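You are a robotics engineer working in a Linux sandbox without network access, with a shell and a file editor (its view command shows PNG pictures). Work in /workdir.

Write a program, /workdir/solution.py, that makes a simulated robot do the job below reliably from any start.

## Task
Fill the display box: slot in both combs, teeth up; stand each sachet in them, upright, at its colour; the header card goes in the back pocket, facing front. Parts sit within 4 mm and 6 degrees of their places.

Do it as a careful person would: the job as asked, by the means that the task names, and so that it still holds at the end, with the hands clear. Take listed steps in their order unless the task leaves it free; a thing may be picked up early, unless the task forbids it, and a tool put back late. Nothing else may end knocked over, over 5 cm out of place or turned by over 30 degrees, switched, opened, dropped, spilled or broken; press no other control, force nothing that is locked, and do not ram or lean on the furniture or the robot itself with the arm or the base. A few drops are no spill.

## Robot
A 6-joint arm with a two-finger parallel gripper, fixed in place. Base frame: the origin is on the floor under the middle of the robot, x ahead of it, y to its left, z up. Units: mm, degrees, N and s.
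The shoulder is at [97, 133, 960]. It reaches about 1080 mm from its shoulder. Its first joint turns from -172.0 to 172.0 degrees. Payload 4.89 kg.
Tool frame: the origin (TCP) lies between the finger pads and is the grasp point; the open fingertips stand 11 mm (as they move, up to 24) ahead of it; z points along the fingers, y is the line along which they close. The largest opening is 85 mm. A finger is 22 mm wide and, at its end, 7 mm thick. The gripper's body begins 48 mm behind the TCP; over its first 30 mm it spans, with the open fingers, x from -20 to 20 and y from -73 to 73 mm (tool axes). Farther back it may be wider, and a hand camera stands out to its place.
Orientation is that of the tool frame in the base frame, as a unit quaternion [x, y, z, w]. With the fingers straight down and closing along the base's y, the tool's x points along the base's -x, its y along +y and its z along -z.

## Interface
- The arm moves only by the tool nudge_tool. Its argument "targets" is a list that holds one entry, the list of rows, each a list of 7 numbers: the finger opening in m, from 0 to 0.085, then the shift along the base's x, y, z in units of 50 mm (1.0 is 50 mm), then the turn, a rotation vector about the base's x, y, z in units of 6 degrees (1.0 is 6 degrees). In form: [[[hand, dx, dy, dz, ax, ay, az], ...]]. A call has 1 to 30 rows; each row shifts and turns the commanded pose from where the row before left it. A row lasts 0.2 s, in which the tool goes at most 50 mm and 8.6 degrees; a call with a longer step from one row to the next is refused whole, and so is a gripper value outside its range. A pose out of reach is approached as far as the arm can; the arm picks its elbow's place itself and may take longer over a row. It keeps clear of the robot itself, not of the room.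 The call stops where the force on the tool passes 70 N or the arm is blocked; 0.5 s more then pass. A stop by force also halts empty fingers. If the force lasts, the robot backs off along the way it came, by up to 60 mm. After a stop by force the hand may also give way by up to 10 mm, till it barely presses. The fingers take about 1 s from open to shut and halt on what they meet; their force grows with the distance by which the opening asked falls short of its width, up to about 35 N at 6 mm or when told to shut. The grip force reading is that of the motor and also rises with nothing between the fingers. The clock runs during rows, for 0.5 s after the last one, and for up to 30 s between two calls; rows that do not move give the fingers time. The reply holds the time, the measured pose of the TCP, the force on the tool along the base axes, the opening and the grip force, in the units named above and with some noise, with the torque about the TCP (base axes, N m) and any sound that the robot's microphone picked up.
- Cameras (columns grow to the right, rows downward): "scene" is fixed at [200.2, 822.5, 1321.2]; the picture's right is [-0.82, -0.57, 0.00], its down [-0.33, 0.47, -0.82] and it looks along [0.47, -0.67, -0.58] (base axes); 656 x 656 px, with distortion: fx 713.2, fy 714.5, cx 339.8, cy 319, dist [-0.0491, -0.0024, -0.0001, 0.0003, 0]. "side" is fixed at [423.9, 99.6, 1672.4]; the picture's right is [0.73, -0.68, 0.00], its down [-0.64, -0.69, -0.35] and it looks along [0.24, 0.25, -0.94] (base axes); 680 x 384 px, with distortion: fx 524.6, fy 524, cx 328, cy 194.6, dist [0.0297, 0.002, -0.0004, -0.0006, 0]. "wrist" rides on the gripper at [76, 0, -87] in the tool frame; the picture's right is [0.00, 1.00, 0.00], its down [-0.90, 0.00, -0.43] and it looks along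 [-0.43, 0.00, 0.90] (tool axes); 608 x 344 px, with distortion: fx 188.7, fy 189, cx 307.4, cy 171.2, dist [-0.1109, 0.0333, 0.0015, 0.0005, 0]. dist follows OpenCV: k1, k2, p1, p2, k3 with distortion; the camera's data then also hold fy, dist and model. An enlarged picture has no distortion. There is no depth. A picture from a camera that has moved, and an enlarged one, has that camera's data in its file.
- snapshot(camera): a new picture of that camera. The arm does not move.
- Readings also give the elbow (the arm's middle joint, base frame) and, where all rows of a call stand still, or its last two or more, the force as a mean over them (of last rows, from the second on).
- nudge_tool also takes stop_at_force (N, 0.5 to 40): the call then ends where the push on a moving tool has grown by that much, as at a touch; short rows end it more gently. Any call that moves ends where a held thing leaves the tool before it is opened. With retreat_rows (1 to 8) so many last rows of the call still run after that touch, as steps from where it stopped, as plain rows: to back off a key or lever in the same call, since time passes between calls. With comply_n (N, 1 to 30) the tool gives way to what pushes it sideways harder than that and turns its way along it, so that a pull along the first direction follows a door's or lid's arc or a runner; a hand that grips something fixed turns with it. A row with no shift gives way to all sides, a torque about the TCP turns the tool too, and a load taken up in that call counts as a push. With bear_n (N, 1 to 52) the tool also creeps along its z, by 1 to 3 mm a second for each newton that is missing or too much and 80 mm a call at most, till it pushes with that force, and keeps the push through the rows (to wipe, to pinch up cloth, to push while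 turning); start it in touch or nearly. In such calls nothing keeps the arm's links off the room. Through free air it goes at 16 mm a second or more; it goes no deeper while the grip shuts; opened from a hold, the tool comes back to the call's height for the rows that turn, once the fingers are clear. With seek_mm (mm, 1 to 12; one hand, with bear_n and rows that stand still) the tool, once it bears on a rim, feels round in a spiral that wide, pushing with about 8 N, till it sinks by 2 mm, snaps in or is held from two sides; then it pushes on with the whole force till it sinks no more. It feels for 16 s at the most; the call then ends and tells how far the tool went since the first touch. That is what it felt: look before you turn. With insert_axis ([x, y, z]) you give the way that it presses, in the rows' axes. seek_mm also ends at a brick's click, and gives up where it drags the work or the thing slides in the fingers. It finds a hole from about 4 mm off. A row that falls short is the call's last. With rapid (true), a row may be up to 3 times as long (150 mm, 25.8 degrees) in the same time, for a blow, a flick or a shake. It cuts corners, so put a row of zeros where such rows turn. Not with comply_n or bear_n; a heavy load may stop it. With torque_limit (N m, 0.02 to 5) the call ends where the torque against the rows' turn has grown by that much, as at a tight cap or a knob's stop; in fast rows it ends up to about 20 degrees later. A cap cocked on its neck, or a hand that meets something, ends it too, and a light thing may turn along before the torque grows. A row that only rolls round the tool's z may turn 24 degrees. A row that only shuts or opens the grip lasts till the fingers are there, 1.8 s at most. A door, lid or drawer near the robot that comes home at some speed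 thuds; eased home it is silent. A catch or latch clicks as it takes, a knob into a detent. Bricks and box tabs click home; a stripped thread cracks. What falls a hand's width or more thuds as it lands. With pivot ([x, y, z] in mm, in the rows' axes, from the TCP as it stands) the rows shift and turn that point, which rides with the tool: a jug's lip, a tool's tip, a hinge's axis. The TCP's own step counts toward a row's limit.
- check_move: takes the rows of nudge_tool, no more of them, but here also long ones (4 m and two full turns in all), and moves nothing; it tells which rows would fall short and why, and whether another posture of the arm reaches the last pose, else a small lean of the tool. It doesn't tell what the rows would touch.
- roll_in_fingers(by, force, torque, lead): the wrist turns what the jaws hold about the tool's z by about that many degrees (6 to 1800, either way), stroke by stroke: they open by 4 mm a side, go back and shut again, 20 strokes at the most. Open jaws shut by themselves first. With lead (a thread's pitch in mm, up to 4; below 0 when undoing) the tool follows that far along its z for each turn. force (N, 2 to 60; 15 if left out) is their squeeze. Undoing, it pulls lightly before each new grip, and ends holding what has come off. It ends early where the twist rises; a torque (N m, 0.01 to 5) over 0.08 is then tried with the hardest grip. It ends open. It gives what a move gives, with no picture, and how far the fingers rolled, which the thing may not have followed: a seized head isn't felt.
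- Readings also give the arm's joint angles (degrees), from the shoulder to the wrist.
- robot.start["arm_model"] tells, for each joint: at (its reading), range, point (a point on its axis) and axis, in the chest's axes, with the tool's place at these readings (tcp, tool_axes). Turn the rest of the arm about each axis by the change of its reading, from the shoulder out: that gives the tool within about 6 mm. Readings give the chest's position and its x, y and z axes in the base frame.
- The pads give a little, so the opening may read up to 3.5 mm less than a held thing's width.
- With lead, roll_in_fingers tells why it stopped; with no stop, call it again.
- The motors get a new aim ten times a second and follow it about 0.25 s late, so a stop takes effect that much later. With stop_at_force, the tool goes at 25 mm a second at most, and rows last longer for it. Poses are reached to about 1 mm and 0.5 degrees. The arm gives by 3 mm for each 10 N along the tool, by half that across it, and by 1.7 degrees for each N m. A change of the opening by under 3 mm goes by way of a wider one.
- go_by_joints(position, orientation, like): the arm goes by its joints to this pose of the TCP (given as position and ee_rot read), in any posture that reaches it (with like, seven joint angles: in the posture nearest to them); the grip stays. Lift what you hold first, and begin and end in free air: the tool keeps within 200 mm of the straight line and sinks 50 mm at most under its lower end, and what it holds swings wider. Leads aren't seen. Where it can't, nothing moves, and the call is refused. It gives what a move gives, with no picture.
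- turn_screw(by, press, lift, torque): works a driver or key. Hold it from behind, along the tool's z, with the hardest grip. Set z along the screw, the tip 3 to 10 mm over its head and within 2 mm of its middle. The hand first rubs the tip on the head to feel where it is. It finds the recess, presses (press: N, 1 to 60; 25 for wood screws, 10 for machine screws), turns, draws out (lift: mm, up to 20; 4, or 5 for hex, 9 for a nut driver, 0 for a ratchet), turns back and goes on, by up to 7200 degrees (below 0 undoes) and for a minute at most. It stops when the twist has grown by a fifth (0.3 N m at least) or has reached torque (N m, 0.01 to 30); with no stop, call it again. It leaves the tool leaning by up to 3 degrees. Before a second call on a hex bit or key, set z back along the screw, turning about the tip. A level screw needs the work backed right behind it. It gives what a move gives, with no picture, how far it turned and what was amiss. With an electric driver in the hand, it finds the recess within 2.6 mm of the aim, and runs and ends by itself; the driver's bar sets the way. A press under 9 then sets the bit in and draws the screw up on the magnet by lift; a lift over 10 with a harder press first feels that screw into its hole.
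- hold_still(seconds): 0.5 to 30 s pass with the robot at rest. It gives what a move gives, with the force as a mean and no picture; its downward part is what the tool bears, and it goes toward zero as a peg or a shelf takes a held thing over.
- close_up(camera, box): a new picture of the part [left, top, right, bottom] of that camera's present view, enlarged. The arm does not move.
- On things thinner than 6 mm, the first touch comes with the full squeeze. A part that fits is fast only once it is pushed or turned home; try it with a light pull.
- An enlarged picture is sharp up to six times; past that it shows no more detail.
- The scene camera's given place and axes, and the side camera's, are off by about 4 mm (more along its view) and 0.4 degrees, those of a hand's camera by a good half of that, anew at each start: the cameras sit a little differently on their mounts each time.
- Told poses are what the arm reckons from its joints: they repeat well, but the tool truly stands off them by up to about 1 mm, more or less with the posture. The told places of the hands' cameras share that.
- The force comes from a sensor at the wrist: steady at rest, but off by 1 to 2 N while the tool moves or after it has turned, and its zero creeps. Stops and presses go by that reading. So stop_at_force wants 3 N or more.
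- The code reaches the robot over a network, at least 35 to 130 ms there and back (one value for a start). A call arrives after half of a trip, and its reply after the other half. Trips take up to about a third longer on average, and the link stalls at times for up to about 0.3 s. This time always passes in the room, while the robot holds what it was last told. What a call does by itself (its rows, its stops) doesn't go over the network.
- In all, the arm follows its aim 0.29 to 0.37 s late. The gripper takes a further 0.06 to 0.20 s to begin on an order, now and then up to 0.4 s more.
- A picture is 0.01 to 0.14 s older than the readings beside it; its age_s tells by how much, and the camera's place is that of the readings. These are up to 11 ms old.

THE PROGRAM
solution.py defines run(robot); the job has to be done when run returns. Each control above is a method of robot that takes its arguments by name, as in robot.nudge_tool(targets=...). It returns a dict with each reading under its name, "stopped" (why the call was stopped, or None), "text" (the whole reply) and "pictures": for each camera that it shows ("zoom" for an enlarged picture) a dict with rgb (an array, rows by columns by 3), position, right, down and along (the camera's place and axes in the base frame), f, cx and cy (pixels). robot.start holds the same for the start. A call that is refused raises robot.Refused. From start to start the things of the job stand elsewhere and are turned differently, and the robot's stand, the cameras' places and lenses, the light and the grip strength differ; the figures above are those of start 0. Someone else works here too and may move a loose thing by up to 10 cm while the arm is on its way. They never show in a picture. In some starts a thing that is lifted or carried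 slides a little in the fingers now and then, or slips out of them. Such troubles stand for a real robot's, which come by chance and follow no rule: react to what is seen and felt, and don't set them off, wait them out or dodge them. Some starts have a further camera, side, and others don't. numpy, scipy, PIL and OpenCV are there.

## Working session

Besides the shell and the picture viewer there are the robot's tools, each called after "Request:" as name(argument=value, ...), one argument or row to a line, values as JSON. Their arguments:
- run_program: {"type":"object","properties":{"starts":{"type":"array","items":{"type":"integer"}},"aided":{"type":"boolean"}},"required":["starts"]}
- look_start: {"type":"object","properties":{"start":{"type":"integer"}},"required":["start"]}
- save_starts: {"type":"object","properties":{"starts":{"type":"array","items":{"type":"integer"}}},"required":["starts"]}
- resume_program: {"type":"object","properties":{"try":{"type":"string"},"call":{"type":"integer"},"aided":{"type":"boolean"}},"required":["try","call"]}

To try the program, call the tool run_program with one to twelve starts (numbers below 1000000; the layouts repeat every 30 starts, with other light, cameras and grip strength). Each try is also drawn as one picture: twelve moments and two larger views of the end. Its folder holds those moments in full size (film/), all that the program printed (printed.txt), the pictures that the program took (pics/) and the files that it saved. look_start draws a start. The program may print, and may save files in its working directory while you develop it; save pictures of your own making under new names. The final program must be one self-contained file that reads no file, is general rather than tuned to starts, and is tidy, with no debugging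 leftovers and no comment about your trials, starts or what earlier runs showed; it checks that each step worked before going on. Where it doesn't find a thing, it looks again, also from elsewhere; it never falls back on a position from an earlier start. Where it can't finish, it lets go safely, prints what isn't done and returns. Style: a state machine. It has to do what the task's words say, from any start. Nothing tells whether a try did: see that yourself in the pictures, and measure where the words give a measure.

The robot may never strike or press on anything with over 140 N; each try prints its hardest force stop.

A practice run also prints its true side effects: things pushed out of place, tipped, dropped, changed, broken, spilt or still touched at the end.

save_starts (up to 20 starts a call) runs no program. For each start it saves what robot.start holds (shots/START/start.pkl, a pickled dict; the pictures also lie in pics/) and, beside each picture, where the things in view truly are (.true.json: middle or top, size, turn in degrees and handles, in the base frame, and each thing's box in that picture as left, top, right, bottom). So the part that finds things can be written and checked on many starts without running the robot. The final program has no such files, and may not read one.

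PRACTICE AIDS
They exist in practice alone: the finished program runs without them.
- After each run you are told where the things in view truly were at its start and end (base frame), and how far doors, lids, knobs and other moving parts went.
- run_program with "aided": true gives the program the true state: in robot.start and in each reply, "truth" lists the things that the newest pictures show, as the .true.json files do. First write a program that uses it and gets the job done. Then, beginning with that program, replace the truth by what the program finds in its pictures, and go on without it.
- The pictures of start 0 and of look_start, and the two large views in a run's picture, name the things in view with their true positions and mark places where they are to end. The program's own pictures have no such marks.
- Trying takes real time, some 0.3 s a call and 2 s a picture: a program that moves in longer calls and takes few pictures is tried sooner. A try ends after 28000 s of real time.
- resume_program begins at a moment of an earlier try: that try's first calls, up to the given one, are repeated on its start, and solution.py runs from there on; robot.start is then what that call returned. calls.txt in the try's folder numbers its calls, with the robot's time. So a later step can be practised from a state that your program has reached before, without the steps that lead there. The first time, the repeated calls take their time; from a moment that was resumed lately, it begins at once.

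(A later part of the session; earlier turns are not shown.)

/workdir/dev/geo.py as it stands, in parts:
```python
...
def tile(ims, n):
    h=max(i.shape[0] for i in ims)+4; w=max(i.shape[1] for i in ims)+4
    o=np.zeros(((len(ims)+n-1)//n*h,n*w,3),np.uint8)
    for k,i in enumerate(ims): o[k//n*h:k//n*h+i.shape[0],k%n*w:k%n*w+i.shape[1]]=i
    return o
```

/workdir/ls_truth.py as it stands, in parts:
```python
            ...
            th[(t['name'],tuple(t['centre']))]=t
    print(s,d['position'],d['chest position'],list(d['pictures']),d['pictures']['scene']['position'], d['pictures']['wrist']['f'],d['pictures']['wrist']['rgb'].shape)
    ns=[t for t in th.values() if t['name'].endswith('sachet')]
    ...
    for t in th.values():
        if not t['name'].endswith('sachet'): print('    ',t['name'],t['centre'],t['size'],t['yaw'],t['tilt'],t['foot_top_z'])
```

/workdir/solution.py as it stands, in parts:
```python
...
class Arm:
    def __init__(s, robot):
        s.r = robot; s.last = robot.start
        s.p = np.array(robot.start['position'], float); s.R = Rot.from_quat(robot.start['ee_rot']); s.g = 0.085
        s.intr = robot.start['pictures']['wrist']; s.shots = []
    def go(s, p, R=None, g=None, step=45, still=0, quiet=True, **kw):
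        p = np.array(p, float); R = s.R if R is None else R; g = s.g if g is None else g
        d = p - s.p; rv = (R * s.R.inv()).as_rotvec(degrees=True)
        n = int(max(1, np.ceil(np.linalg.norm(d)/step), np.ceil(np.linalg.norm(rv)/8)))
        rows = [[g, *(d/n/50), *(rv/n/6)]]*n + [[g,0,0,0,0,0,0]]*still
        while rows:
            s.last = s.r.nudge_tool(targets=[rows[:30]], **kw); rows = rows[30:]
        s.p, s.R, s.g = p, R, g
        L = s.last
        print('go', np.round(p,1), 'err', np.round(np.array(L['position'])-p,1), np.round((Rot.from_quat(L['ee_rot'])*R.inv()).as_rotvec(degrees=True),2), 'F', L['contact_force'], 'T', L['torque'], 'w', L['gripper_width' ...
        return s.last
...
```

View /workdir/pics/a.jpg

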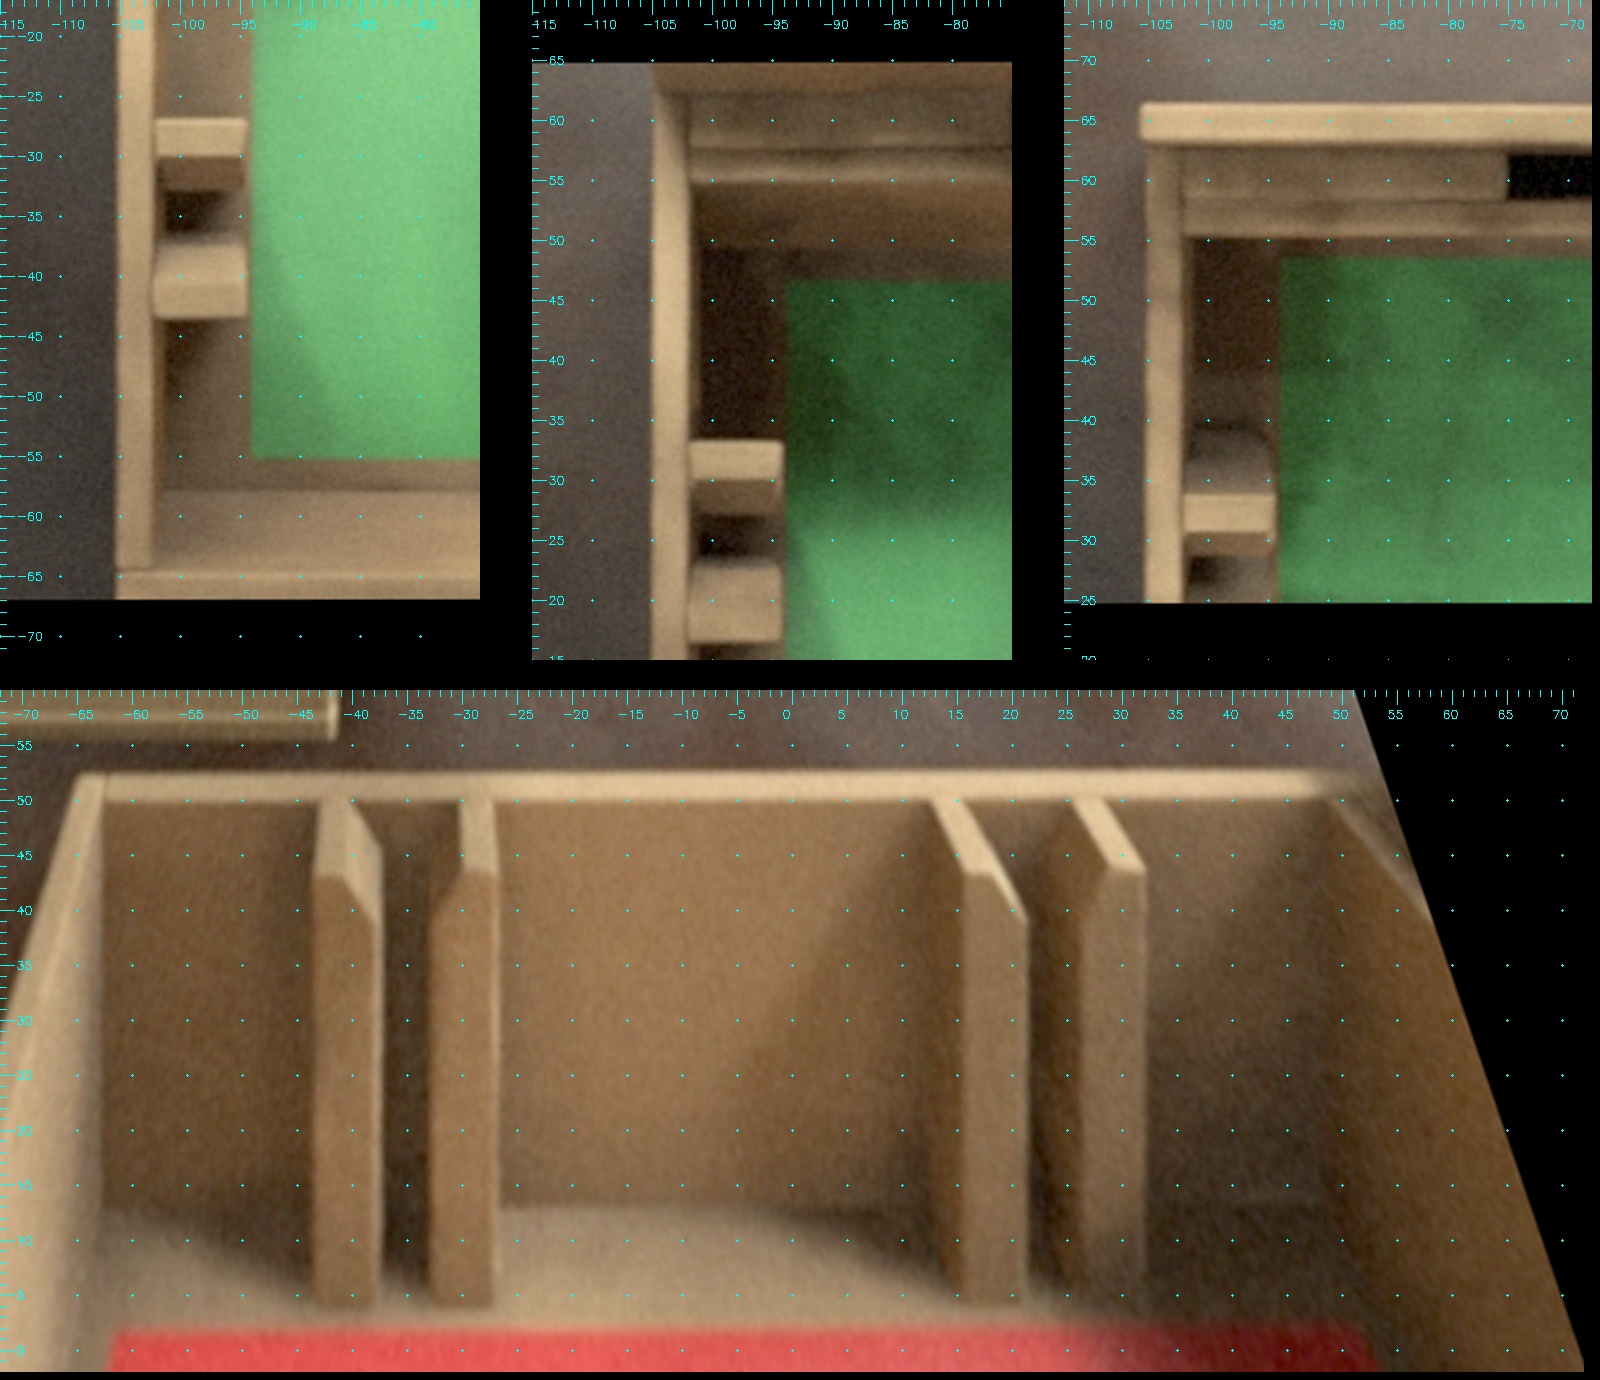

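View /workdir/pics/b.jpg

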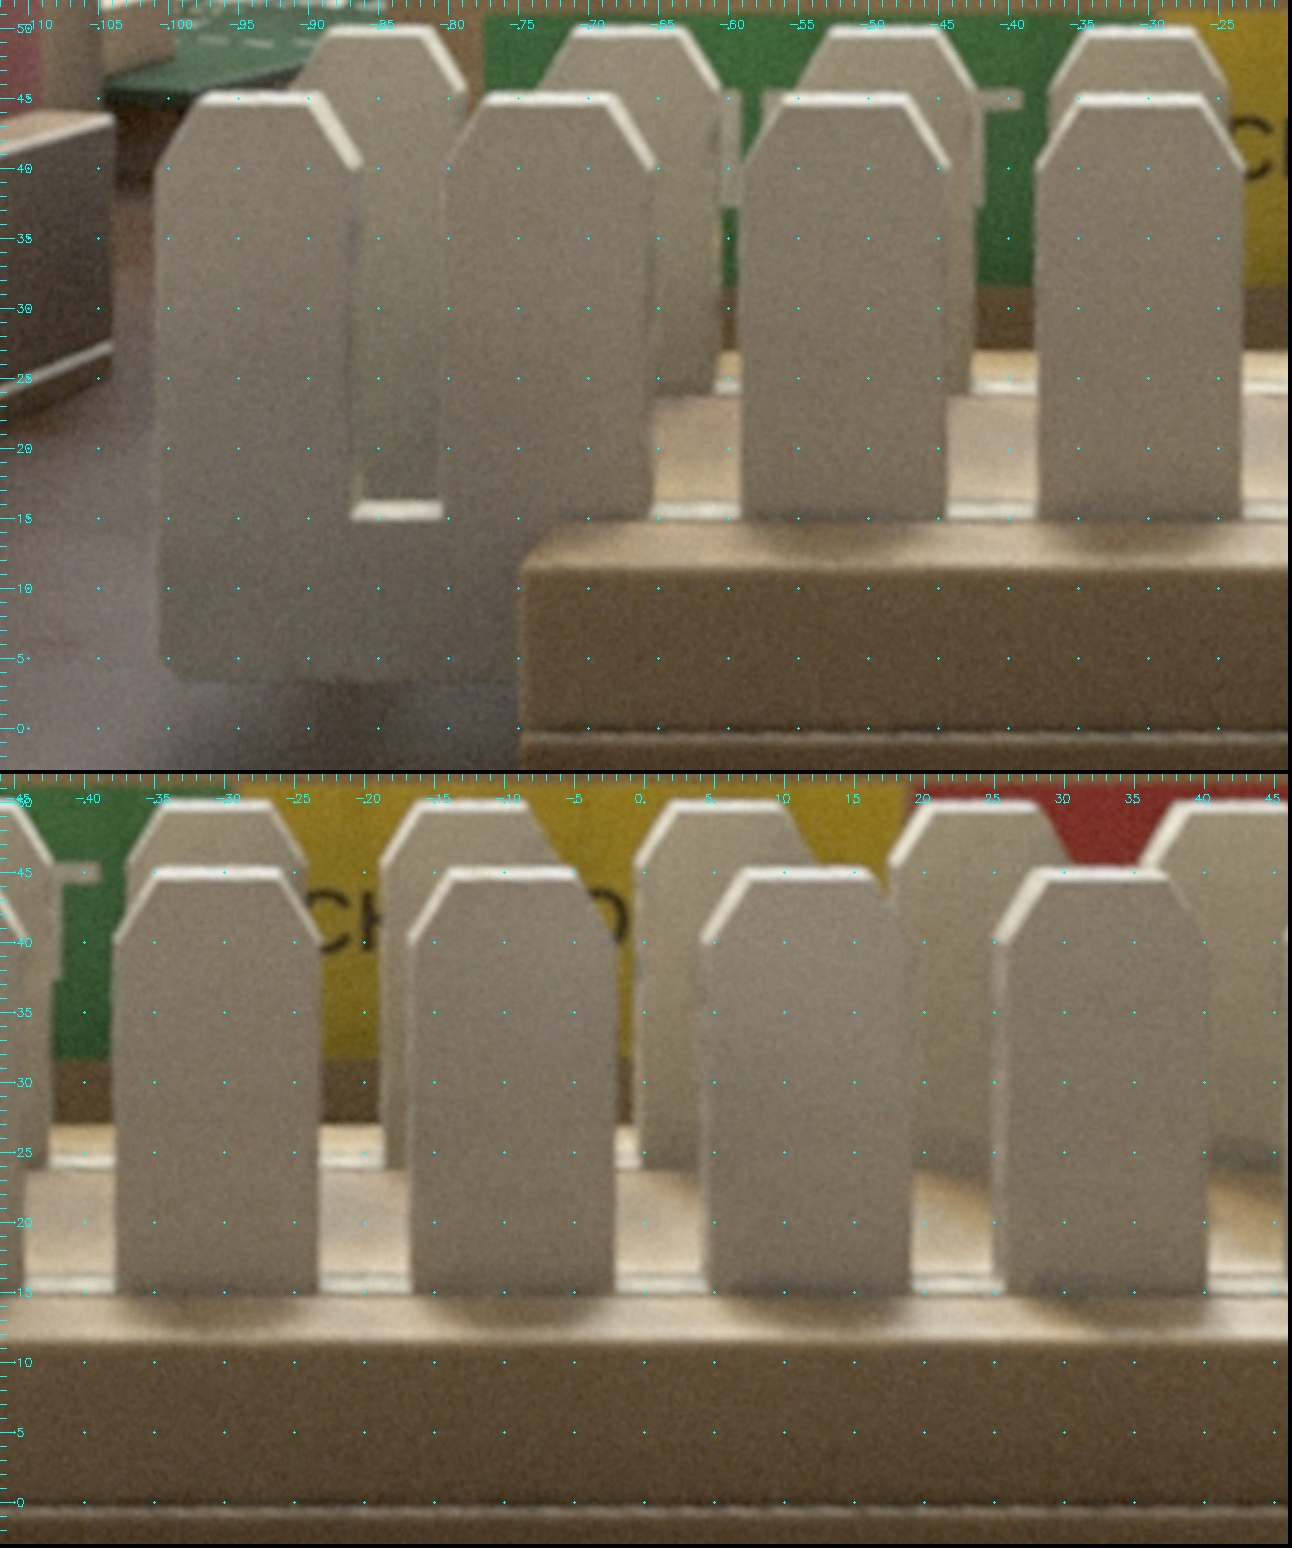

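```bash
cd /workdir; cat > dev/aided1.py <<'E'
import numpy as np, pickle, json, cv2
from scipy.spatial.transform import Rotation as Rot
CAMP = np.array([76.,0,-87]); CAMA = np.array([-0.4303,0,0.9027])
def down(yaw, pitch=0.0):
    return Rot.from_euler('z', yaw, degrees=True) * Rot.from_euler('y', -pitch, degrees=True) * Rot.from_quat([0,1,0,0])
def frame(c, yaw):
    R = Rot.from_euler('z', yaw, degrees=True); c = np.array([c[0], c[1], 720.])
    return lambda *p: R.apply(np.array(p, float)) + c
def wrap(a, mid, per=180): return (a-mid+per/2) % per - per/2 + mid
class Arm:
    def __init__(s, robot):
        s.r = robot; s.last = robot.start
        s.p = np.array(robot.start['position'], float); s.R = Rot.from_quat(robot.start['ee_rot']); s.g = 0.085
        s.intr = robot.start['pictures']; s.shots = []; s.yaw = 0
    def go(s, p, yaw=None, g=None, step=40, still=0, tag='', pitch=0, **kw):
        p = np.array(p, float); yaw = s.yaw if yaw is None else yaw; g = s.g if g is None else g
        d = p - s.p
        n = int(max(1, np.ceil(np.linalg.norm(d)/step), np.ceil(abs(yaw-s.yaw)/7)))
        rows = []; Rp = s.R
        for k in range(1, n+1):
            Rk = down(s.yaw+(yaw-s.yaw)*k/n, pitch)
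            rows.append([g, *(d/n/50), *((Rk*Rp.inv()).as_rotvec(degrees=True)/6)]); Rp = Rk
        rows += [[g,0,0,0,0,0,0]]*still
        while rows:
            s.last = s.r.nudge_tool(targets=[rows[:30]], **kw); rows = rows[30:]
        R = Rp; s.p, s.R, s.g, s.yaw = p, R, g, yaw
        L = s.last
        e = np.array(L['position'])-p
        extra = [l for l in L['text'].split('\n') if l.split(':')[0] not in ('time_s','position','ee_rot','contact_force','torque','gripper_width','finger_force','joint angles','elbow','chest position','chest axes',"joints allow a turn about the tool's z of")]
        print('  go', tag, np.round(p,1), 'err', np.round(e,1), np.round((Rot.from_quat(L['ee_rot'])*R.inv()).as_rotvec(degrees=True),2), 'F', L['contact_force'], 'w', L['gripper_width'], L['finger_force'], L['stopped'], L['time_s'], extra)
        if L['stopped'] or np.linalg.norm(e) > 2.5:
            s.p = np.array(L['position'], float); s.R = Rot.from_quat(L['ee_rot'])
        return L
    def exact(s, p, tag=''):
        for k in range(3):
            e = np.array(p) - s.last['position']
            if np.linalg.norm(e[:2]) < 0.3: break
            s.go(s.p + e*[1,1,0], still=1, tag=tag+' trim %.1f %.1f'%tuple(e[:2]))
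    def zoom(s, target, mag, tag='', cam='wrist'):
        R = Rot.from_quat(s.last['ee_rot']); p = np.array(s.last['position']); I = s.intr[cam]
        if cam == 'wrist':
            q = R.inv().apply(np.array(target) - p) - CAMP
            c = np.array([q[1], q @ np.array([-0.9027,0,-0.4303]), q @ CAMA])
        else:
            q = np.array(target) - I['position']; c = np.array([q@I['right'], q@I['down'], q@I['along']])
        K = np.array([[I['f'],0,I['cx']],[0,I['fy'],I['cy']],[0,0,1]])
        uv = cv2.projectPoints(c[None], np.zeros(3), np.zeros(3), K, np.array(I['dist'], float))[0].ravel()
        H, W = I['rgb'].shape[:2]; w, h = W/2/mag, H/2/mag
        uv = np.clip(uv, [w,h], [W-w,H-h])
        r = s.r.close_up(camera=cam, box=[int(round(v)) for v in (uv[0]-w, uv[1]-h, uv[0]+w, uv[1]+h)])
        s.shots.append(dict(tag=tag, cam=cam, pic=r['pictures']['zoom'], p=p, q=R.as_quat(), truth=r.get('truth'), w=s.last['gripper_width'], t=s.last['time_s']))
        s.note(r['truth'])
        return r
    known = None
    def note(s, T):
        if s.known is None: s.known = []
        for t in T:
            same = [k for k in s.known if k['name'] == t['name']]
            n = {'card comb':2,'sachet rack':2}.get(t['name'], 3 if t['name'].endswith('sachet') else 1)
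            if any(np.linalg.norm(np.subtract(k['centre'], t['centre'])) < 1.8 and abs(wrap(k['yaw']-t['yaw'],0,360)) < 1.5 and abs(k['tilt']-t['tilt']) < 1.5 for k in same): continue
            free = [k for k in same if not any(np.linalg.norm(np.subtract(k['centre'], u['centre'])) < 1.8 for u in T if u['name']==t['name'] and u is not t)]
            if len(same) < n: s.known.append(dict(t)); continue
            held = [k for k in free if k.get('held')]
            k = held[0] if held else min(free or same, key=lambda k: np.linalg.norm(np.subtract(k['centre'], t['centre'])))
            if not k.get('held'): print('MOVED', t['name'], k['centre'], k['yaw'], k['tilt'], '->', t['centre'], t['yaw'], t['tilt'])
            k.update(t)
    def rel(s, k, tag):
        R = Rot.from_quat(s.last['ee_rot']); p = np.array(s.last['position'])
        print('HELD', tag, k['name'], np.round(R.inv().apply(np.array(k['centre'])-p),1), 'yaw', wrap(k['yaw']-s.yaw,0), 'tilt', k['tilt'], k['foot_top_z'])

def run(robot):
    a = Arm(robot); a.note(robot.start['truth'])
    try: job(a)
    finally: pickle.dump(dict(start={k:v for k,v in robot.start.items()}, shots=a.shots), open('shots.pkl','wb'))

def job(a):
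    get = lambda n: [k for k in a.known if k['name'] == n]
    box = get('display box')[0]; B = lambda *p: frame(box['centre'], box['yaw'])(*p)
    fy = wrap(box['yaw']+90, 45); F = frame(box['centre'], fy-90)
    a.go([*a.p[:2], max(a.p[2], 1000)])
    for x in (-170, 0, 170):
        a.go(F(x, -40, 300), fy, still=2); a.zoom(F(x, -40, 30), 1.0, 'survey')
    for x in (0,):
        for yw in (fy, fy+90, fy-90):
            a.go(F(0, 0, 200) + 30*np.array([np.cos(np.radians(yw)), np.sin(np.radians(yw)), 0]), yw, still=2); a.zoom(F(0, 0, 30), 1.3, 'boxcal')
    def move(k, grip_z, opening, mid, dest, dyaw, hover, low, half):
        k0 = np.array(k['centre'], float)
        for tries in range(3):
            yaw = wrap(k['yaw'], mid); c = np.array(k['centre'], float)
            a.go([*a.p[:2], max(a.p[2], 900)], g=opening)
            a.go([c[0], c[1], max(900, grip_z+50)], yaw)
            a.go([c[0], c[1], grip_z+50], still=2, tag='hover')
            a.zoom(c+[0,0,half], 1.3, 'pre '+k['name'])
            if np.linalg.norm(c-k['centre']) < 2: break
        if k['tilt'] > 15: print('SKIP', k); return
        a.exact([c[0], c[1], grip_z+50])
        a.go(a.p-[0,0,50], step=20, tag='down')
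        a.go(a.p, g=0, still=3, tag='close')
        a.go(a.p+[0,0,30], step=10, tag='lift'); k['held'] = True
        a.go([*a.p[:2], hover], step=30, still=1, tag='lift')
        tool = lambda *v: a.R.apply(np.array(v, float)) + a.p
        a.zoom(tool(55,0,20), 2.2, 'lifted '+k['name']); a.rel(k, 'lifted')
        for tries in range(3):
            d = dest(); y = wrap(dyaw(), a.yaw if k['name'] != 'header card' else 45, 180 if k['name'] != 'header card' else 360)
            a.go([*a.p[:2], hover]); a.go([d[0], d[1], hover], y, tag='carry')
            a.go([d[0], d[1], low], still=2, tag='low')
            a.zoom(tool(30,0,60), 1.2, 'over '+k['name']); a.rel(k, 'over')
            if np.linalg.norm(d-dest()) < 2: break
        if k['name'] != 'chamomile sachet':
            a.zoom(tool(0,0,30), 4, 'scene '+k['name'], cam='scene')
        off = np.array(k['centre']) - a.last['position']
        if np.linalg.norm(off[:2]) > 30 or a.last['gripper_width'] < 0.2: print('LOST?', k)
        if np.linalg.norm(off[:2]) > 30:
            k['held'] = False; a.go([*a.p[:2], hover], g=opening); return
        if np.linalg.norm(off[:2]) > 1.5: d = d - off*[1,1,0]; a.go([d[0], d[1], low], still=1)
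        a.exact([d[0], d[1], low])
        a.go([*a.p[:2], d[2]-2], step=5, stop_at_force=4, tag='insert')
        a.go(a.p, g=0.014, still=3, tag='open')
        a.go(a.p+[0,0,50], step=20, still=1, tag='leave')
        a.zoom(tool(30,0,70), 1.2, 'after '+k['name']); k['held'] = False
        R = Rot.from_euler('z', box['yaw'], degrees=True)
        print('PLACED', k['name'], np.round(R.inv().apply(np.array(k['centre'])-B(0,0,0)),1), wrap(k['yaw']-box['yaw'],0,90), k['tilt'])
    for k, y in zip(get('card comb'), (25.6, -34.4)):
        move(k, 767, 0.022, -45, lambda: B(0, y, 46), lambda: box['yaw'], 880, 767+55, 20)
    for name, i0 in (('mint', -4), ('chamomile', -1), ('hibiscus', 2)):
        for j, k in enumerate(get(name+' sachet')):
            move(k, 803, 0.022, 45, lambda: B((i0+j)*21.4, -4.4, 15+79), lambda: box['yaw']+90, 950, 720+45+79+12, 40)
    k = get('header card')[0]
    move(k, 857, 0.03, k['yaw'], lambda: B(0, 61.5, 3+133), lambda: box['yaw'], 980, 720+57+133+10, 67)
    a.go(F(0, -40, 250), fy, g=0.085, still=2); a.zoom(F(0, 0, 30), 1.3, 'end')
    a.zoom(F(0,0,50), 2.5, 'end', cam='scene')
E
cp dev/aided1.py solution.py
```

```text
(no output)
```

Request:
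run_program(
  starts=[0],
  aided=true,
)

```text
start 0: the program crashed; ended at 22 s after 13 calls; force stops 0; side effects: none; picture: runs/006_start0/film.png
truly, at the start (base frame, mm): display box middle [722.0, 360.0, 748.0], turned -44.0 degrees; card comb middle [620.0, 260.0, 745.0], turned -46.0 degrees; card comb middle [646.0, 286.0, 745.0], turned -46.0 degrees; mint sachet middle [792.0, 175.0, 764.0], turned 46.0 degrees; mint sachet middle [507.0, 503.0, 764.0], turned 31.0 degrees; mint sachet middle [859.0, 110.0, 764.0], turned 46.0 degrees; chamomile sachet middle [539.0, 449.0, 764.0], turned 31.0 degrees; chamomile sachet middle [837.0, 132.0, 764.0], turned 46.0 degrees; chamomile sachet middle [491.0, 529.0, 764.0], turned 31.0 degrees; hibiscus sachet middle [815.0, 153.0, 764.0], turned 46.0 degrees; hibiscus sachet middle [523.0, 476.0, 764.0], turned 31.0 degrees; hibiscus sachet middle [555.0, 423.0, 764.0], turned 31.0 degrees; header card middle [599.0, 570.0, 791.0], turned -60.0 degrees; comb rack middle [633.0, 273.0, 728.0], turned 44.0 degrees
truly, at the end (base frame, mm): display box middle [722.0, 360.0, 748.0], turned -44.0 degrees; card comb middle [620.0, 260.0, 745.0], turned -46.0 degrees; card comb middle [646.0, 286.0, 745.0], turned -46.0 degrees; mint sachet middle [792.0, 175.0, 764.0], turned 46.0 degrees; mint sachet middle [507.0, 503.0, 764.0], turned 31.0 degrees; mint sachet middle [859.0, 110.0, 764.0], turned 46.0 degrees; chamomile sachet middle [539.0, 449.0, 764.0], turned 31.0 degrees; chamomile sachet middle [837.0, 132.0, 764.0], turned 46.0 degrees; chamomile sachet middle [491.0, 529.0, 764.0], turned 31.0 degrees; hibiscus sachet middle [815.0, 153.0, 764.0], turned 46.0 degrees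; hibiscus sachet middle [523.0, 476.0, 764.0], turned 31.0 degrees; hibiscus sachet middle [555.0, 423.0, 764.0], turned 31.0 degrees; header card middle [599.0, 570.0, 791.0], turned -60.0 degrees; comb rack middle [633.0, 273.0, 728.0], turned 44.0 degrees; sachet rack middle [826.0, 143.0, 734.0], turned -44.0 degrees; crimping iron cord middle [843.0, 575.0, 729.0]
  go  [ 5.6050e+02 -1.0000e-01  1.0704e+03] err [0. 0. 0.] [0. 0. 0.] F [0.0, -0.1, -0.1] w 85.3 0.0 None 1.0 ['mean force: [-0.06, 0.03, -0.11]']
  go  [ 571.9  449.3 1020. ] err [ 0.5  1.  -0.2] [-0.06 -0.15 -0.1 ] F [1.1, 3.5, 2.2] w 85.3 0.1 None 4.5 ['mean force: [1.06, 4.35, 2.45]']
  go  [ 694.2  331.2 1020. ] err [0.7 0.9 0.1] [-0.06 -0.15 -0.1 ] F [0.5, 3.5, 2.3] w 85.3 0.1 None 6.8 ['mean force: [0.75, 3.58, 2.11]']
  go  [ 816.5  213.1 1020. ] err [ 0.6  1.1 -0.4] [-0.06 -0.15 -0.1 ] F [0.7, 4.1, 2.4] w 85.3 0.0 None 9.0 ['mean force: [0.79, 3.8, 2.05]']
  go  [742.8 381.6 920. ] err [ 0.9  1.5 -0.5] [-0.06 -0.15 -0.1 ] F [0.8, 3.6, 1.9] w 85.3 0.0 None 11.5 ['mean force: [0.84, 3.97, 2.05]']
  go  [700.4 380.8 920. ] err [ 0.4  0.5 -0.2] [ 0.26  0.02 -0.41] F [2.5, 9.0, 4.8] w 85.3 0.1 None 15.4 ['mean force: [2.29, 8.83, 4.69]']
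  go  [743.6 339.2 920. ] err [1.4 0.7 0. ] [-0.11  0.04  0.21] F [-1.2, -2.7, -1.9] w 85.3 0.2 None 21.9 ['mean force: [-1.18, -2.79, -1.85]']
Traceback (most recent call last):
  File "solution.py", line 73, in run
    try: job(a)
         ~~~^^^
  File "solution.py", line 85, in job
    a.go(F(0, 0, 200) + 30*np.array([np.cos(np.radians(yw)), np.sin(np.radians(yw)), 0]), yw, still=2); a.zoom(F(0, 0, 30), 1.3, 'boxcal')
                                                                                                        ~~~~~~^^^^^^^^^^^^^^^^^^^^^^^^^^^^
  File "solution.py", line 52, in zoom
    s.note(r['truth'])
    ~~~~~~^^^^^^^^^^^^
  File "solution.py", line 60, in note
    if any(np.linalg.norm(np.subtract(k['centre'], t['centre'])) < 1.8 and abs(wrap(k['yaw']-t['yaw'],0,360)) < 1.5 and abs(k['tilt']-t['tilt']) < 1.5 for k in same): continue
       ~~~^^^^^^^^^^^^^^^^^^^^^^^^^^^^^^^^^^^^^^^^^^^^^^^^^^^^^^^^^^^^^^^^^^^^^^^^^^^^^^^^^^^^^^^^^^^^^^^^^^^^^^^^^^^^^^^^^^^^^^^^^^^^^^^^^^^^^^^^^^^^^^^^^^^^^^^^^^^
  File "solution.py", line 60, in <genexpr>
    if any(np.linalg.norm(np.subtract(k['centre'], t['centre'])) < 1.8 and abs(wrap(k['yaw']-t['yaw'],0,360)) < 1.5 and abs(k['tilt']-t['tilt']) < 1.5 for k in same): continue
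                                                                                    ~^^^^^^^
KeyError: 'yaw'
```

```bash
cd /workdir; python3 - <<'E'
s=open('dev/aided1.py').read()
s=s.replace("        for t in T:\n","        for t in T:\n            if 'yaw' not in t or 'tilt' not in t: continue\n")
open('dev/aided1.py','w').write(s)
E
cp dev/aided1.py solution.py
```

```text
(no output)
```

Request:
run_program(
  starts=[0],
  aided=true,
)

```text
start 0: the program ran to its end; ended at 363 s after 277 calls; force stops 0; side effects: none; picture: runs/007_start0/film.png
truly, at the start (base frame, mm): display box middle [722.0, 360.0, 748.0], turned -44.0 degrees; card comb middle [620.0, 260.0, 745.0], turned -46.0 degrees; card comb middle [646.0, 286.0, 745.0], turned -46.0 degrees; mint sachet middle [792.0, 175.0, 764.0], turned 46.0 degrees; mint sachet middle [507.0, 503.0, 764.0], turned 31.0 degrees; mint sachet middle [859.0, 110.0, 764.0], turned 46.0 degrees; chamomile sachet middle [539.0, 449.0, 764.0], turned 31.0 degrees; chamomile sachet middle [837.0, 132.0, 764.0], turned 46.0 degrees; chamomile sachet middle [491.0, 529.0, 764.0], turned 31.0 degrees; hibiscus sachet middle [815.0, 153.0, 764.0], turned 46.0 degrees; hibiscus sachet middle [523.0, 476.0, 764.0], turned 31.0 degrees; hibiscus sachet middle [555.0, 423.0, 764.0], turned 31.0 degrees; header card middle [599.0, 570.0, 791.0], turned -60.0 degrees; comb rack middle [633.0, 273.0, 728.0], turned 44.0 degrees
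truly, at the end (base frame, mm): display box middle [722.0, 359.0, 748.0], turned -44.0 degrees; card comb middle [740.0, 379.0, 745.0], turned -44.0 degrees; card comb middle [698.0, 335.0, 745.0], turned -44.0 degrees; mint sachet middle [657.0, 416.0, 776.0], turned 46.0 degrees; mint sachet middle [673.0, 401.0, 776.0], turned 46.0 degrees; mint sachet middle [688.0, 386.0, 776.0], turned 46.0 degrees; chamomile sachet middle [704.0, 372.0, 776.0], turned 46.0 degrees; chamomile sachet middle [719.0, 356.0, 776.0], turned 46.0 degrees; chamomile sachet middle [733.0, 343.0, 776.0], turned 46.0 degrees; hibiscus sachet middle [749.0, 329.0, 776.0], turned 46.0 degrees; hibiscus sachet middle [764.0, 311.0, 776.0], turned 46.0 degrees; hibiscus sachet middle [779.0, 296.0, 776.0], turned 46.0 degrees; header card middle [765.0, 405.0, 791.0], turned -44.0 degrees; comb rack middle [633.0, 273.0, 728.0], turned 44.0 degrees; sachet rack middle [523.0, 476.0, 734.0], turned -59.0 degrees; sachet rack middle [826.0, 143.0, 734.0], turned -44.0 degrees
[-0.1, 0.1, 0.2] w 13.9 0.2 None 332.2 []
PLACED hibiscus sachet [85.5 -5.  56. ] 0.0 0
  go  [780.9 297.9 900. ] err [-0.4 -0.3 -0.4] [ 0.21  0.09 -0.35] F [0.4, 0.0, 0.0] w 29.9 0.1 None 333.9 []
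  go  [599. 570. 907.] err [-0.9 -0.4 -0.6] [-0.2   0.11 -0.  ] F [-1.7, -8.1, -4.8] w 29.9 0.0 None 337.9 []
  go hover [599. 570. 907.] err [-0.8 -0.4 -0.7] [-0.04  0.16  0.1 ] F [-1.8, -8.0, -4.3] w 29.9 0.0 None 339.3 ['mean force: [-1.83, -8.44, -4.47]']
  go  trim 0.8 0.4 [599.8 570.4 907. ] err [-1.  -0.4 -0.9] [-0.04  0.16  0.1 ] F [-1.7, -8.2, -4.6] w 29.9 0.1 None 340.6 []
  go down [599.8 570.4 857. ] err [-0.9 -0.3 -0.9] [-0.04  0.16  0.1 ] F [-1.9, -7.9, -4.4] w 29.9 0.1 None 341.9 []
  go close [599.8 570.4 857. ] err [-1.  -0.4 -1. ] [-0.14  0.21  0.1 ] F [-1.8, -8.4, -4.4] w 2.7 29.5 None 344.1 ['mean force: [-1.84, -8.17, -4.34]']
  go lift [599.8 570.4 887. ] err [-0.9 -0.4 -0.9] [-0.04  0.16  0.1 ] F [-1.7, -8.0, -5.0] w 2.7 29.9 None 345.4 []
  go lift [599.8 570.4 980. ] err [-0.8 -0.5 -1.2] [-0.04  0.16  0.1 ] F [-1.9, -8.3, -5.3] w 2.7 29.8 None 347.2 []
HELD lifted header card [ 0.   0.2 64.8] yaw 0.0 tilt 0 [847.0, 982.0]
  go  [599.8 570.4 980. ] err [-0.7 -0.4 -1.3] [-0.04  0.16  0.1 ] F [-1.5, -8.4, -5.2] w 2.7 29.7 None 348.3 ['mean force: [-1.87, -8.33, -5.2]']
  go carry [764.7 404.2 980. ] err [-0.4 -0.2 -1.2] [-0.06  0.15 -0.16] F [-1.5, -6.7, -4.2] w 2.7 29.3 None 350.2 []
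  go low [764.7 404.2 920. ] err [-0.2 -0.1 -1.6] [-0.17  0.19 -0.16] F [-1.1, -7.2, -3.8] w 2.7 30.1 None 351.8 ['mean force: [-1.13, -6.71, -4.17]']
HELD over header card [ 0.3 -0.1 64.4] yaw 0.0 tilt 0 [787.0, 922.0]
  go insert [764.7 404.2 854. ] err [-0. -0.  2.] [-0.17  0.19 -0.16] F [0.1, -0.1, 0.1] w 2.7 29.6 stopped in row 14: the force on the tool changed by as much as was asked; the commanded pose now lies on the row's line, as far along as the tool got 355.8 ["stopped in row 14: the force on the tool changed by as much as was asked; the commanded pose now lies on the row's line, as far along as the tool got"]
  go open [764.7 404.2 856. ] err [-0.2 -0.1  0. ] [ 0.13 -0.3  -0.16] F [0.1, 0.0, -0.1] w 13.9 0.1 None 357.3 ['mean force: [-0.13, -0.19, -0.1]']
  go leave [764.7 404.2 906. ] err [-0.7 -0.2 -0.4] [ 0.13 -0.3  -0.16] F [0.0, 0.1, -0.4] w 13.9 0.0 None 358.9 []
PLACED header card [-0.3 62.2 71. ] 0.0 1
  go  [694.2 331.2 970. ] err [-0.2 -0.1 -0.2] [0.38 0.28 0.05] F [1.9, 6.8, 3.7] w 84.7 0.0 None 362.9 ['mean force: [1.63, 6.84, 3.75]']
```

```bash
cd /workdir; grep -E "PLACED|HELD|MOVED|LOST|SKIP|insert" runs/007_start0/printed.txt | cut -c1-220; sed -n 8,32p runs/007_start0/printed.txt | cut -c1-200
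```

```text
HELD lifted card comb [ 0.1 -0.5 21.4] yaw 0.0 tilt 0 [837.0, 879.0]
HELD over card comb [ 0.7  0.1 22.1] yaw 0.0 tilt 0 [779.0, 822.0]
  go insert [738.4 378.2 764. ] err [2.2 0.2 2.6] [ 0.04  0.11 -0.05] F [0.1, 0.4, 0.6] w 4.1 31.6 stopped in row 12: the force on the tool changed by as much as was asked; the commanded pose now lies on the row's line, 
PLACED card comb [-0.3 26.2 25. ] 0.0 0
HELD lifted card comb [ 0.5  0.4 22.1] yaw 0.0 tilt 0 [837.0, 879.0]
HELD over card comb [ 0.6  0.1 22.2] yaw 0.0 tilt 0 [779.0, 821.0]
  go insert [698.9 335.  764. ] err [-0.1  0.6  3. ] [-0.09 -0.21 -0.31] F [0.4, 0.3, 0.9] w 4.1 31.5 stopped in row 12: the force on the tool changed by as much as was asked; the commanded pose now lies on the row's lin
PLACED card comb [ -0.6 -33.9  25. ] 0.0 0
HELD lifted mint sachet [-0.2 -0.1 38.8] yaw 0.0 tilt 0 [871.0, 951.0]
HELD over mint sachet [-0.8 -0.  39. ] yaw 0.0 tilt 0 [777.0, 857.0]
  go insert [657.3 416.6 812. ] err [ 0.7 -0.6  2.9] [0.11 0.04 0.31] F [0.2, -0.1, 0.7] w 5.1 32.3 stopped in row 9: the force on the tool changed by as much as was asked; the commanded pose now lies on the row's line, 
PLACED mint sachet [-87.8  -4.1  56. ] 0.0 3
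HELD lifted mint sachet [-1.  -0.  38.9] yaw 0.0 tilt 0 [871.0, 951.0]
HELD over mint sachet [-0.5  0.3 39.6] yaw 0.0 tilt 0 [776.0, 857.0]
  go insert [672.8 401.4 812. ] err [-0.3 -0.4  3.2] [-0.11 -0.04  0.01] F [-0.2, 0.2, 1.0] w 5.1 33.0 stopped in row 9: the force on the tool changed by as much as was asked; the commanded pose now lies on the row's lin
PLACED mint sachet [-63.7  -4.5  56. ] 0.0 0
HELD lifted mint sachet [-0.2 -0.1 38.7] yaw 0.0 tilt 0 [871.0, 951.0]
HELD over mint sachet [ 0.2 -0.2 38.9] yaw 0.0 tilt 0 [777.0, 857.0]
  go insert [688.4 386.  812. ] err [0.4 0.4 2.6] [0.11 0.04 0.05] F [0.2, -0.2, 0.8] w 5.1 32.4 stopped in row 9: the force on the tool changed by as much as was asked; the commanded pose now lies on the row's line, as 
PLACED mint sachet [-42.5  -3.5  56. ] 0.0 0
HELD lifted chamomile sachet [-0.2  0.2 38.8] yaw 0.0 tilt 0 [871.0, 951.0]
HELD over chamomile sachet [ 0.7 -0.2 39.1] yaw 0.0 tilt 0 [777.0, 857.0]
  go insert [704.6 371.7 812. ] err [-0.5  0.7  2.9] [-0.17 -0.2   0.05] F [-0.2, 0.1, 1.2] w 5.1 32.5 stopped in row 9: the force on the tool changed by as much as was asked; the commanded pose now lies on the row's lin
MOVED mint sachet [689.0, 387.0, 776.0] 46.0 0 -> [688.0, 388.0, 776.0] 46.0 3
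PLACED chamomile sachet [-21.3  -3.9  56. ] 0.0 0
HELD lifted chamomile sachet [ 0.2  0.4 38.4] yaw 0.0 tilt 0 [871.0, 951.0]
HELD over chamomile sachet [-0.3 -0.2 39. ] yaw 0.0 tilt 0 [777.0, 857.0]
  go insert [718.9 356.8 812. ] err [-0.  -0.   2.5] [0.02 0.26 0.05] F [0.2, 0.3, 0.6] w 5.1 32.3 stopped in row 9: the force on the tool changed by as much as was asked; the commanded pose now lies on the row's line, a
MOVED mint sachet [688.0, 388.0, 776.0] 46.0 3 -> [689.0, 387.0, 776.0] 46.0 0
PLACED chamomile sachet [-0.8 -4.9 56. ] 0.0 0
HELD lifted chamomile sachet [-1.3  0.1 39.4] yaw 0.0 tilt 0 [870.0, 950.0]
HELD over chamomile sachet [-0.9  0.1 38.6] yaw 0.0 tilt 0 [776.0, 857.0]
  go insert [734.  342.6 812. ] err [-0.1 -0.4  3.2] [-0.11 -0.04 -0.1 ] F [0.4, -0.2, 1.4] w 5.1 32.7 stopped in row 9: the force on the tool changed by as much as was asked; the commanded pose now lies on the row's lin
MOVED mint sachet [656.0, 418.0, 776.0] 46.0 3 -> [658.0, 416.0, 776.0] 46.0 0
PLACED chamomile sachet [21.1 -4.6 56. ] 0.0 0
HELD lifted hibiscus sachet [-0.3 -0.5 38.9] yaw 0.0 tilt 0 [871.0, 951.0]
HELD over hibiscus sachet [-0.1  0.  38.3] yaw 0.0 tilt 0 [777.0, 857.0]
  go insert [750.5 327.3 812. ] err [-0.1  0.1  2.8] [ 0.17  0.19 -0.1 ] F [0.3, 0.3, 1.3] w 5.1 32.7 stopped in row 9: the force on the tool changed by as much as was asked; the commanded pose now lies on the row's line
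MOVED chamomile sachet [734.0, 342.0, 776.0] 46.0 0 -> [733.0, 344.0, 776.0] 46.0 5
PLACED hibiscus sachet [42.4 -3.6 56. ] 0.0 0
HELD lifted hibiscus sachet [ 0.7 -0.2 38.5] yaw 0.0 tilt 0 [871.0, 951.0]
HELD over hibiscus sachet [ 0.5 -0.2 38.7] yaw 0.0 tilt 1 [777.0, 857.0]
  go insert [765.2 312.8 812. ] err [-0.6 -0.4  2.7] [-0.27 -0.24  0.01] F [-0.2, -0.1, 0.8] w 5.1 32.1 stopped in row 9: the force on the tool changed by as much as was asked; the commanded pose now lies on the row's li
MOVED hibiscus sachet [750.0, 328.0, 776.0] 46.0 0 -> [764.0, 312.0, 776.0] 46.0 0
PLACED hibiscus sachet [41.  -3.5 56. ] 0.0 5
HELD lifted hibiscus sachet [ 1.2 -0.1 38.7] yaw 0.0 tilt 0 [871.0, 951.0]
HELD over hibiscus sachet [ 0.8 -0.5 38.3] yaw 0.0 tilt 0 [777.0, 857.0]
  go insert [780.3 298.  812. ] err [ 0.6 -0.1  2.5] [0.21 0.09 0.16] F [0.3, -0.2, 1.0] w 5.1 32.9 stopped in row 9: the force on the tool changed by as much as was asked; the commanded pose now lies on the row's line, 
PLACED hibiscus sachet [85.5 -5.  56. ] 0.0 0
HELD lifted header card [ 0.   0.2 64.8] yaw 0.0 tilt 0 [847.0, 982.0]
HELD over header card [ 0.3 -0.1 64.4] yaw 0.0 tilt 0 [787.0, 922.0]
  go insert [764.7 404.2 854. ] err [-0. -0.  2.] [-0.17  0.19 -0.16] F [0.1, -0.1, 0.1] w 2.7 29.6 stopped in row 14: the force on the tool changed by as much as was asked; the commanded pose now lies on the row's line,
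PLACED header card [-0.3 62.2 71. ] 0.0 1
  go  [743.6 339.2 920. ] err [ 1.4  0.7 -0.1] [-0.21  0.09  0.1 ] F [-1.1, -2.9, -1.8] w 21.8 0.0 None 23.9 ['mean force: [-1.21, -2.8, -1.9]']
  go  [620. 260. 900.] err [ 0.6  0.6 -0.4] [ 0.06 -0.15 -0.05] F [-1.1, -2.9, -2.5] w 21.8 0.0 None 25.5 []
  go hover [620. 260. 817.] err [ 1.2  0.9 -0.4] [-0.04 -0.11 -0.05] F [-0.9, -3.5, -1.8] w 21.8 0.1 None 27.2 ['mean force: [-0.54, -3.4, -2.21]']
  go  trim -1.2 -0.9 [618.8 259.1 817. ] err [ 1.6  1.1 -0.4] [-0.04 -0.11 -0.05] F [-0.9, -3.6, -2.1] w 21.8 0.1 None 28.5 []
  go  trim -0.4 -0.2 [618.4 258.9 817. ] err [ 1.   0.6 -0.2] [-0.04 -0.11 -0.05] F [-0.6, -2.9, -2.1] w 21.8 0.1 None 29.7 []
  go  trim 0.6 0.5 [619.  259.4 817. ] err [ 1.5  1.  -0.2] [-0.04 -0.11 -0.05] F [-0.8, -3.0, -2.3] w 21.8 0.1 None 30.8 []
  go down [619.  259.4 767. ] err [ 1.4  0.5 -0.5] [-0.15 -0.06 -0.01] F [-1.3, -3.7, -2.0] w 21.8 0.0 None 32.2 []
  go close [619.  259.4 767. ] err [ 1.4  0.6 -0.5] [ 0.11 -0.04 -0.01] F [-0.8, -3.1, -1.8] w 4.1 31.1 None 34.2 ['mean force: [-1.0, -3.35, -1.83]']
  go lift [619.  259.4 797. ] err [ 1.4  0.7 -0.8] [-0.04 -0.11 -0.01] F [-0.9, -3.5, -3.0] w 4.1 31.0 None 35.5 []
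  go lift [619.  259.4 880. ] err [ 1.4  0.9 -0.6] [-0.15 -0.06 -0.01] F [-1.0, -3.5, -2.6] w 4.1 31.3 None 37.1 []
HELD lifted card comb [ 0.1 -0.5 21.4] yaw 0.0 tilt 0 [837.0, 879.0]
  go  [619.  259.4 880. ] err [ 1.4  0.9 -0.7] [-0.04 -0.11 -0.01] F [-1.1, -3.2, -2.4] w 4.1 30.8 None 38.2 ['mean force: [-0.96, -3.45, -2.51]']
  go carry [739.8 378.4 880. ] err [ 1.8  0.9 -0.4] [ 0.19  0.17 -0.05] F [-1.1, -3.3, -2.0] w 4.1 31.5 None 39.9 []
  go low [739.8 378.4 822. ] err [1.7 0.9 0.1] [ 0.3   0.13 -0.05] F [-0.9, -2.9, -1.9] w 4.1 31.7 None 41.5 ['mean force: [-0.57, -2.92, -2.27]']
HELD over card comb [ 0.7  0.1 22.1] yaw 0.0 tilt 0 [779.0, 822.0]
  go  trim -1.7 -0.9 [738.1 377.5 822. ] err [ 1.5  0.6 -0.1] [ 0.3   0.13 -0.05] F [-0.6, -3.1, -2.1] w 4.1 31.4 None 42.8 []
  go  trim 0.2 0.3 [738.2 377.8 822. ] err [ 1.4  0.3 -0.2] [ 0.3   0.13 -0.05] F [-0.4, -2.9, -2.2] w 4.1 31.0 None 44.0 []
  go  trim 0.2 0.3 [738.4 378.2 822. ] err [ 2.1  0.5 -0.4] [ 0.3   0.13 -0.05] F [-0.8, -3.4, -2.3] w 4.1 31.3 None 45.1 []
  go insert [738.4 378.2 764. ] err [2.2 0.2 2.6] [ 0.04  0.11 -0.05] F [0.1, 0.4, 0.6] w 4.1 31.6 stopped in row 12: the force on the tool changed by as much as was asked; the commanded pose now lies
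  go open [740.6 378.4 766.6] err [-0.7  0.8  0. ] [-0.19 -0.17 -0.05] F [0.0, 0.2, 0.3] w 13.9 0.0 None 50.2 ['mean force: [0.05, 0.08, 0.11]']
  go leave [740.6 378.4 816.6] err [-1.1  0.7 -0.2] [-0.19 -0.17 -0.05] F [0.0, 0.0, -0.5] w 13.9 0.2 None 51.8 []
PLACED card comb [-0.3 26.2 25. ] 0.0 0
  go  [740.6 378.4 900. ] err [-0.8  0.7  0.1] [-0.19 -0.17 -0.05] F [-0.1, 0.2, -0.2] w 22.1 0.0 None 53.2 []
  go  [646. 286. 900.] err [-0.7  1.1  0.3] [-0.09 -0.21 -0.05] F [0.1, 0.3, -0.4] w 22.1 0.0 None 54.8 []
  go hover [646. 286. 817.] err [-0.9  0.6 -0.1] [-0.15 -0.06 -0.05] F [0.1, 0.3, 0.1] w 22.1 0.1 None 56.5 ['mean force: [0.3, 0.3, -0.16]']
```

```bash
cd /workdir; cat > dev/show.py <<'E'
import sys,pickle,cv2,numpy as np
from geo import tile
d=pickle.load(open(sys.argv[1]+'/shots.pkl','rb')); S=d['shots']
sel=sys.argv[2]; n=int(sys.argv[3]); ims=[]
if sel=='list':
    for i,s in enumerate(S): print(i,s['tag'],s['cam'],s['t'])
    sys.exit()
for i in eval(sel):
    im=S[i]['pic']['rgb'][...,::-1].copy()
    if im.shape[0]>400: im=cv2.resize(im,(346,346),interpolation=cv2.INTER_AREA)
    cv2.putText(im,'%d %s'%(i,S[i]['tag']),(5,18),0,0.55,(0,255,255),1,cv2.LINE_AA); ims.append(im)
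cv2.imwrite('/workdir/pics/a.jpg',tile(ims,n),[cv2.IMWRITE_JPEG_QUALITY,92])
E
cd dev; python3 show.py ../runs/007_start0 "[0,1,2,4,6,7,8,9,10,16,17,18,31,32,33,34,-7,-6,-5,-4,-2]" 3
```

```text
(no output)
```

View /workdir/pics/a.jpg

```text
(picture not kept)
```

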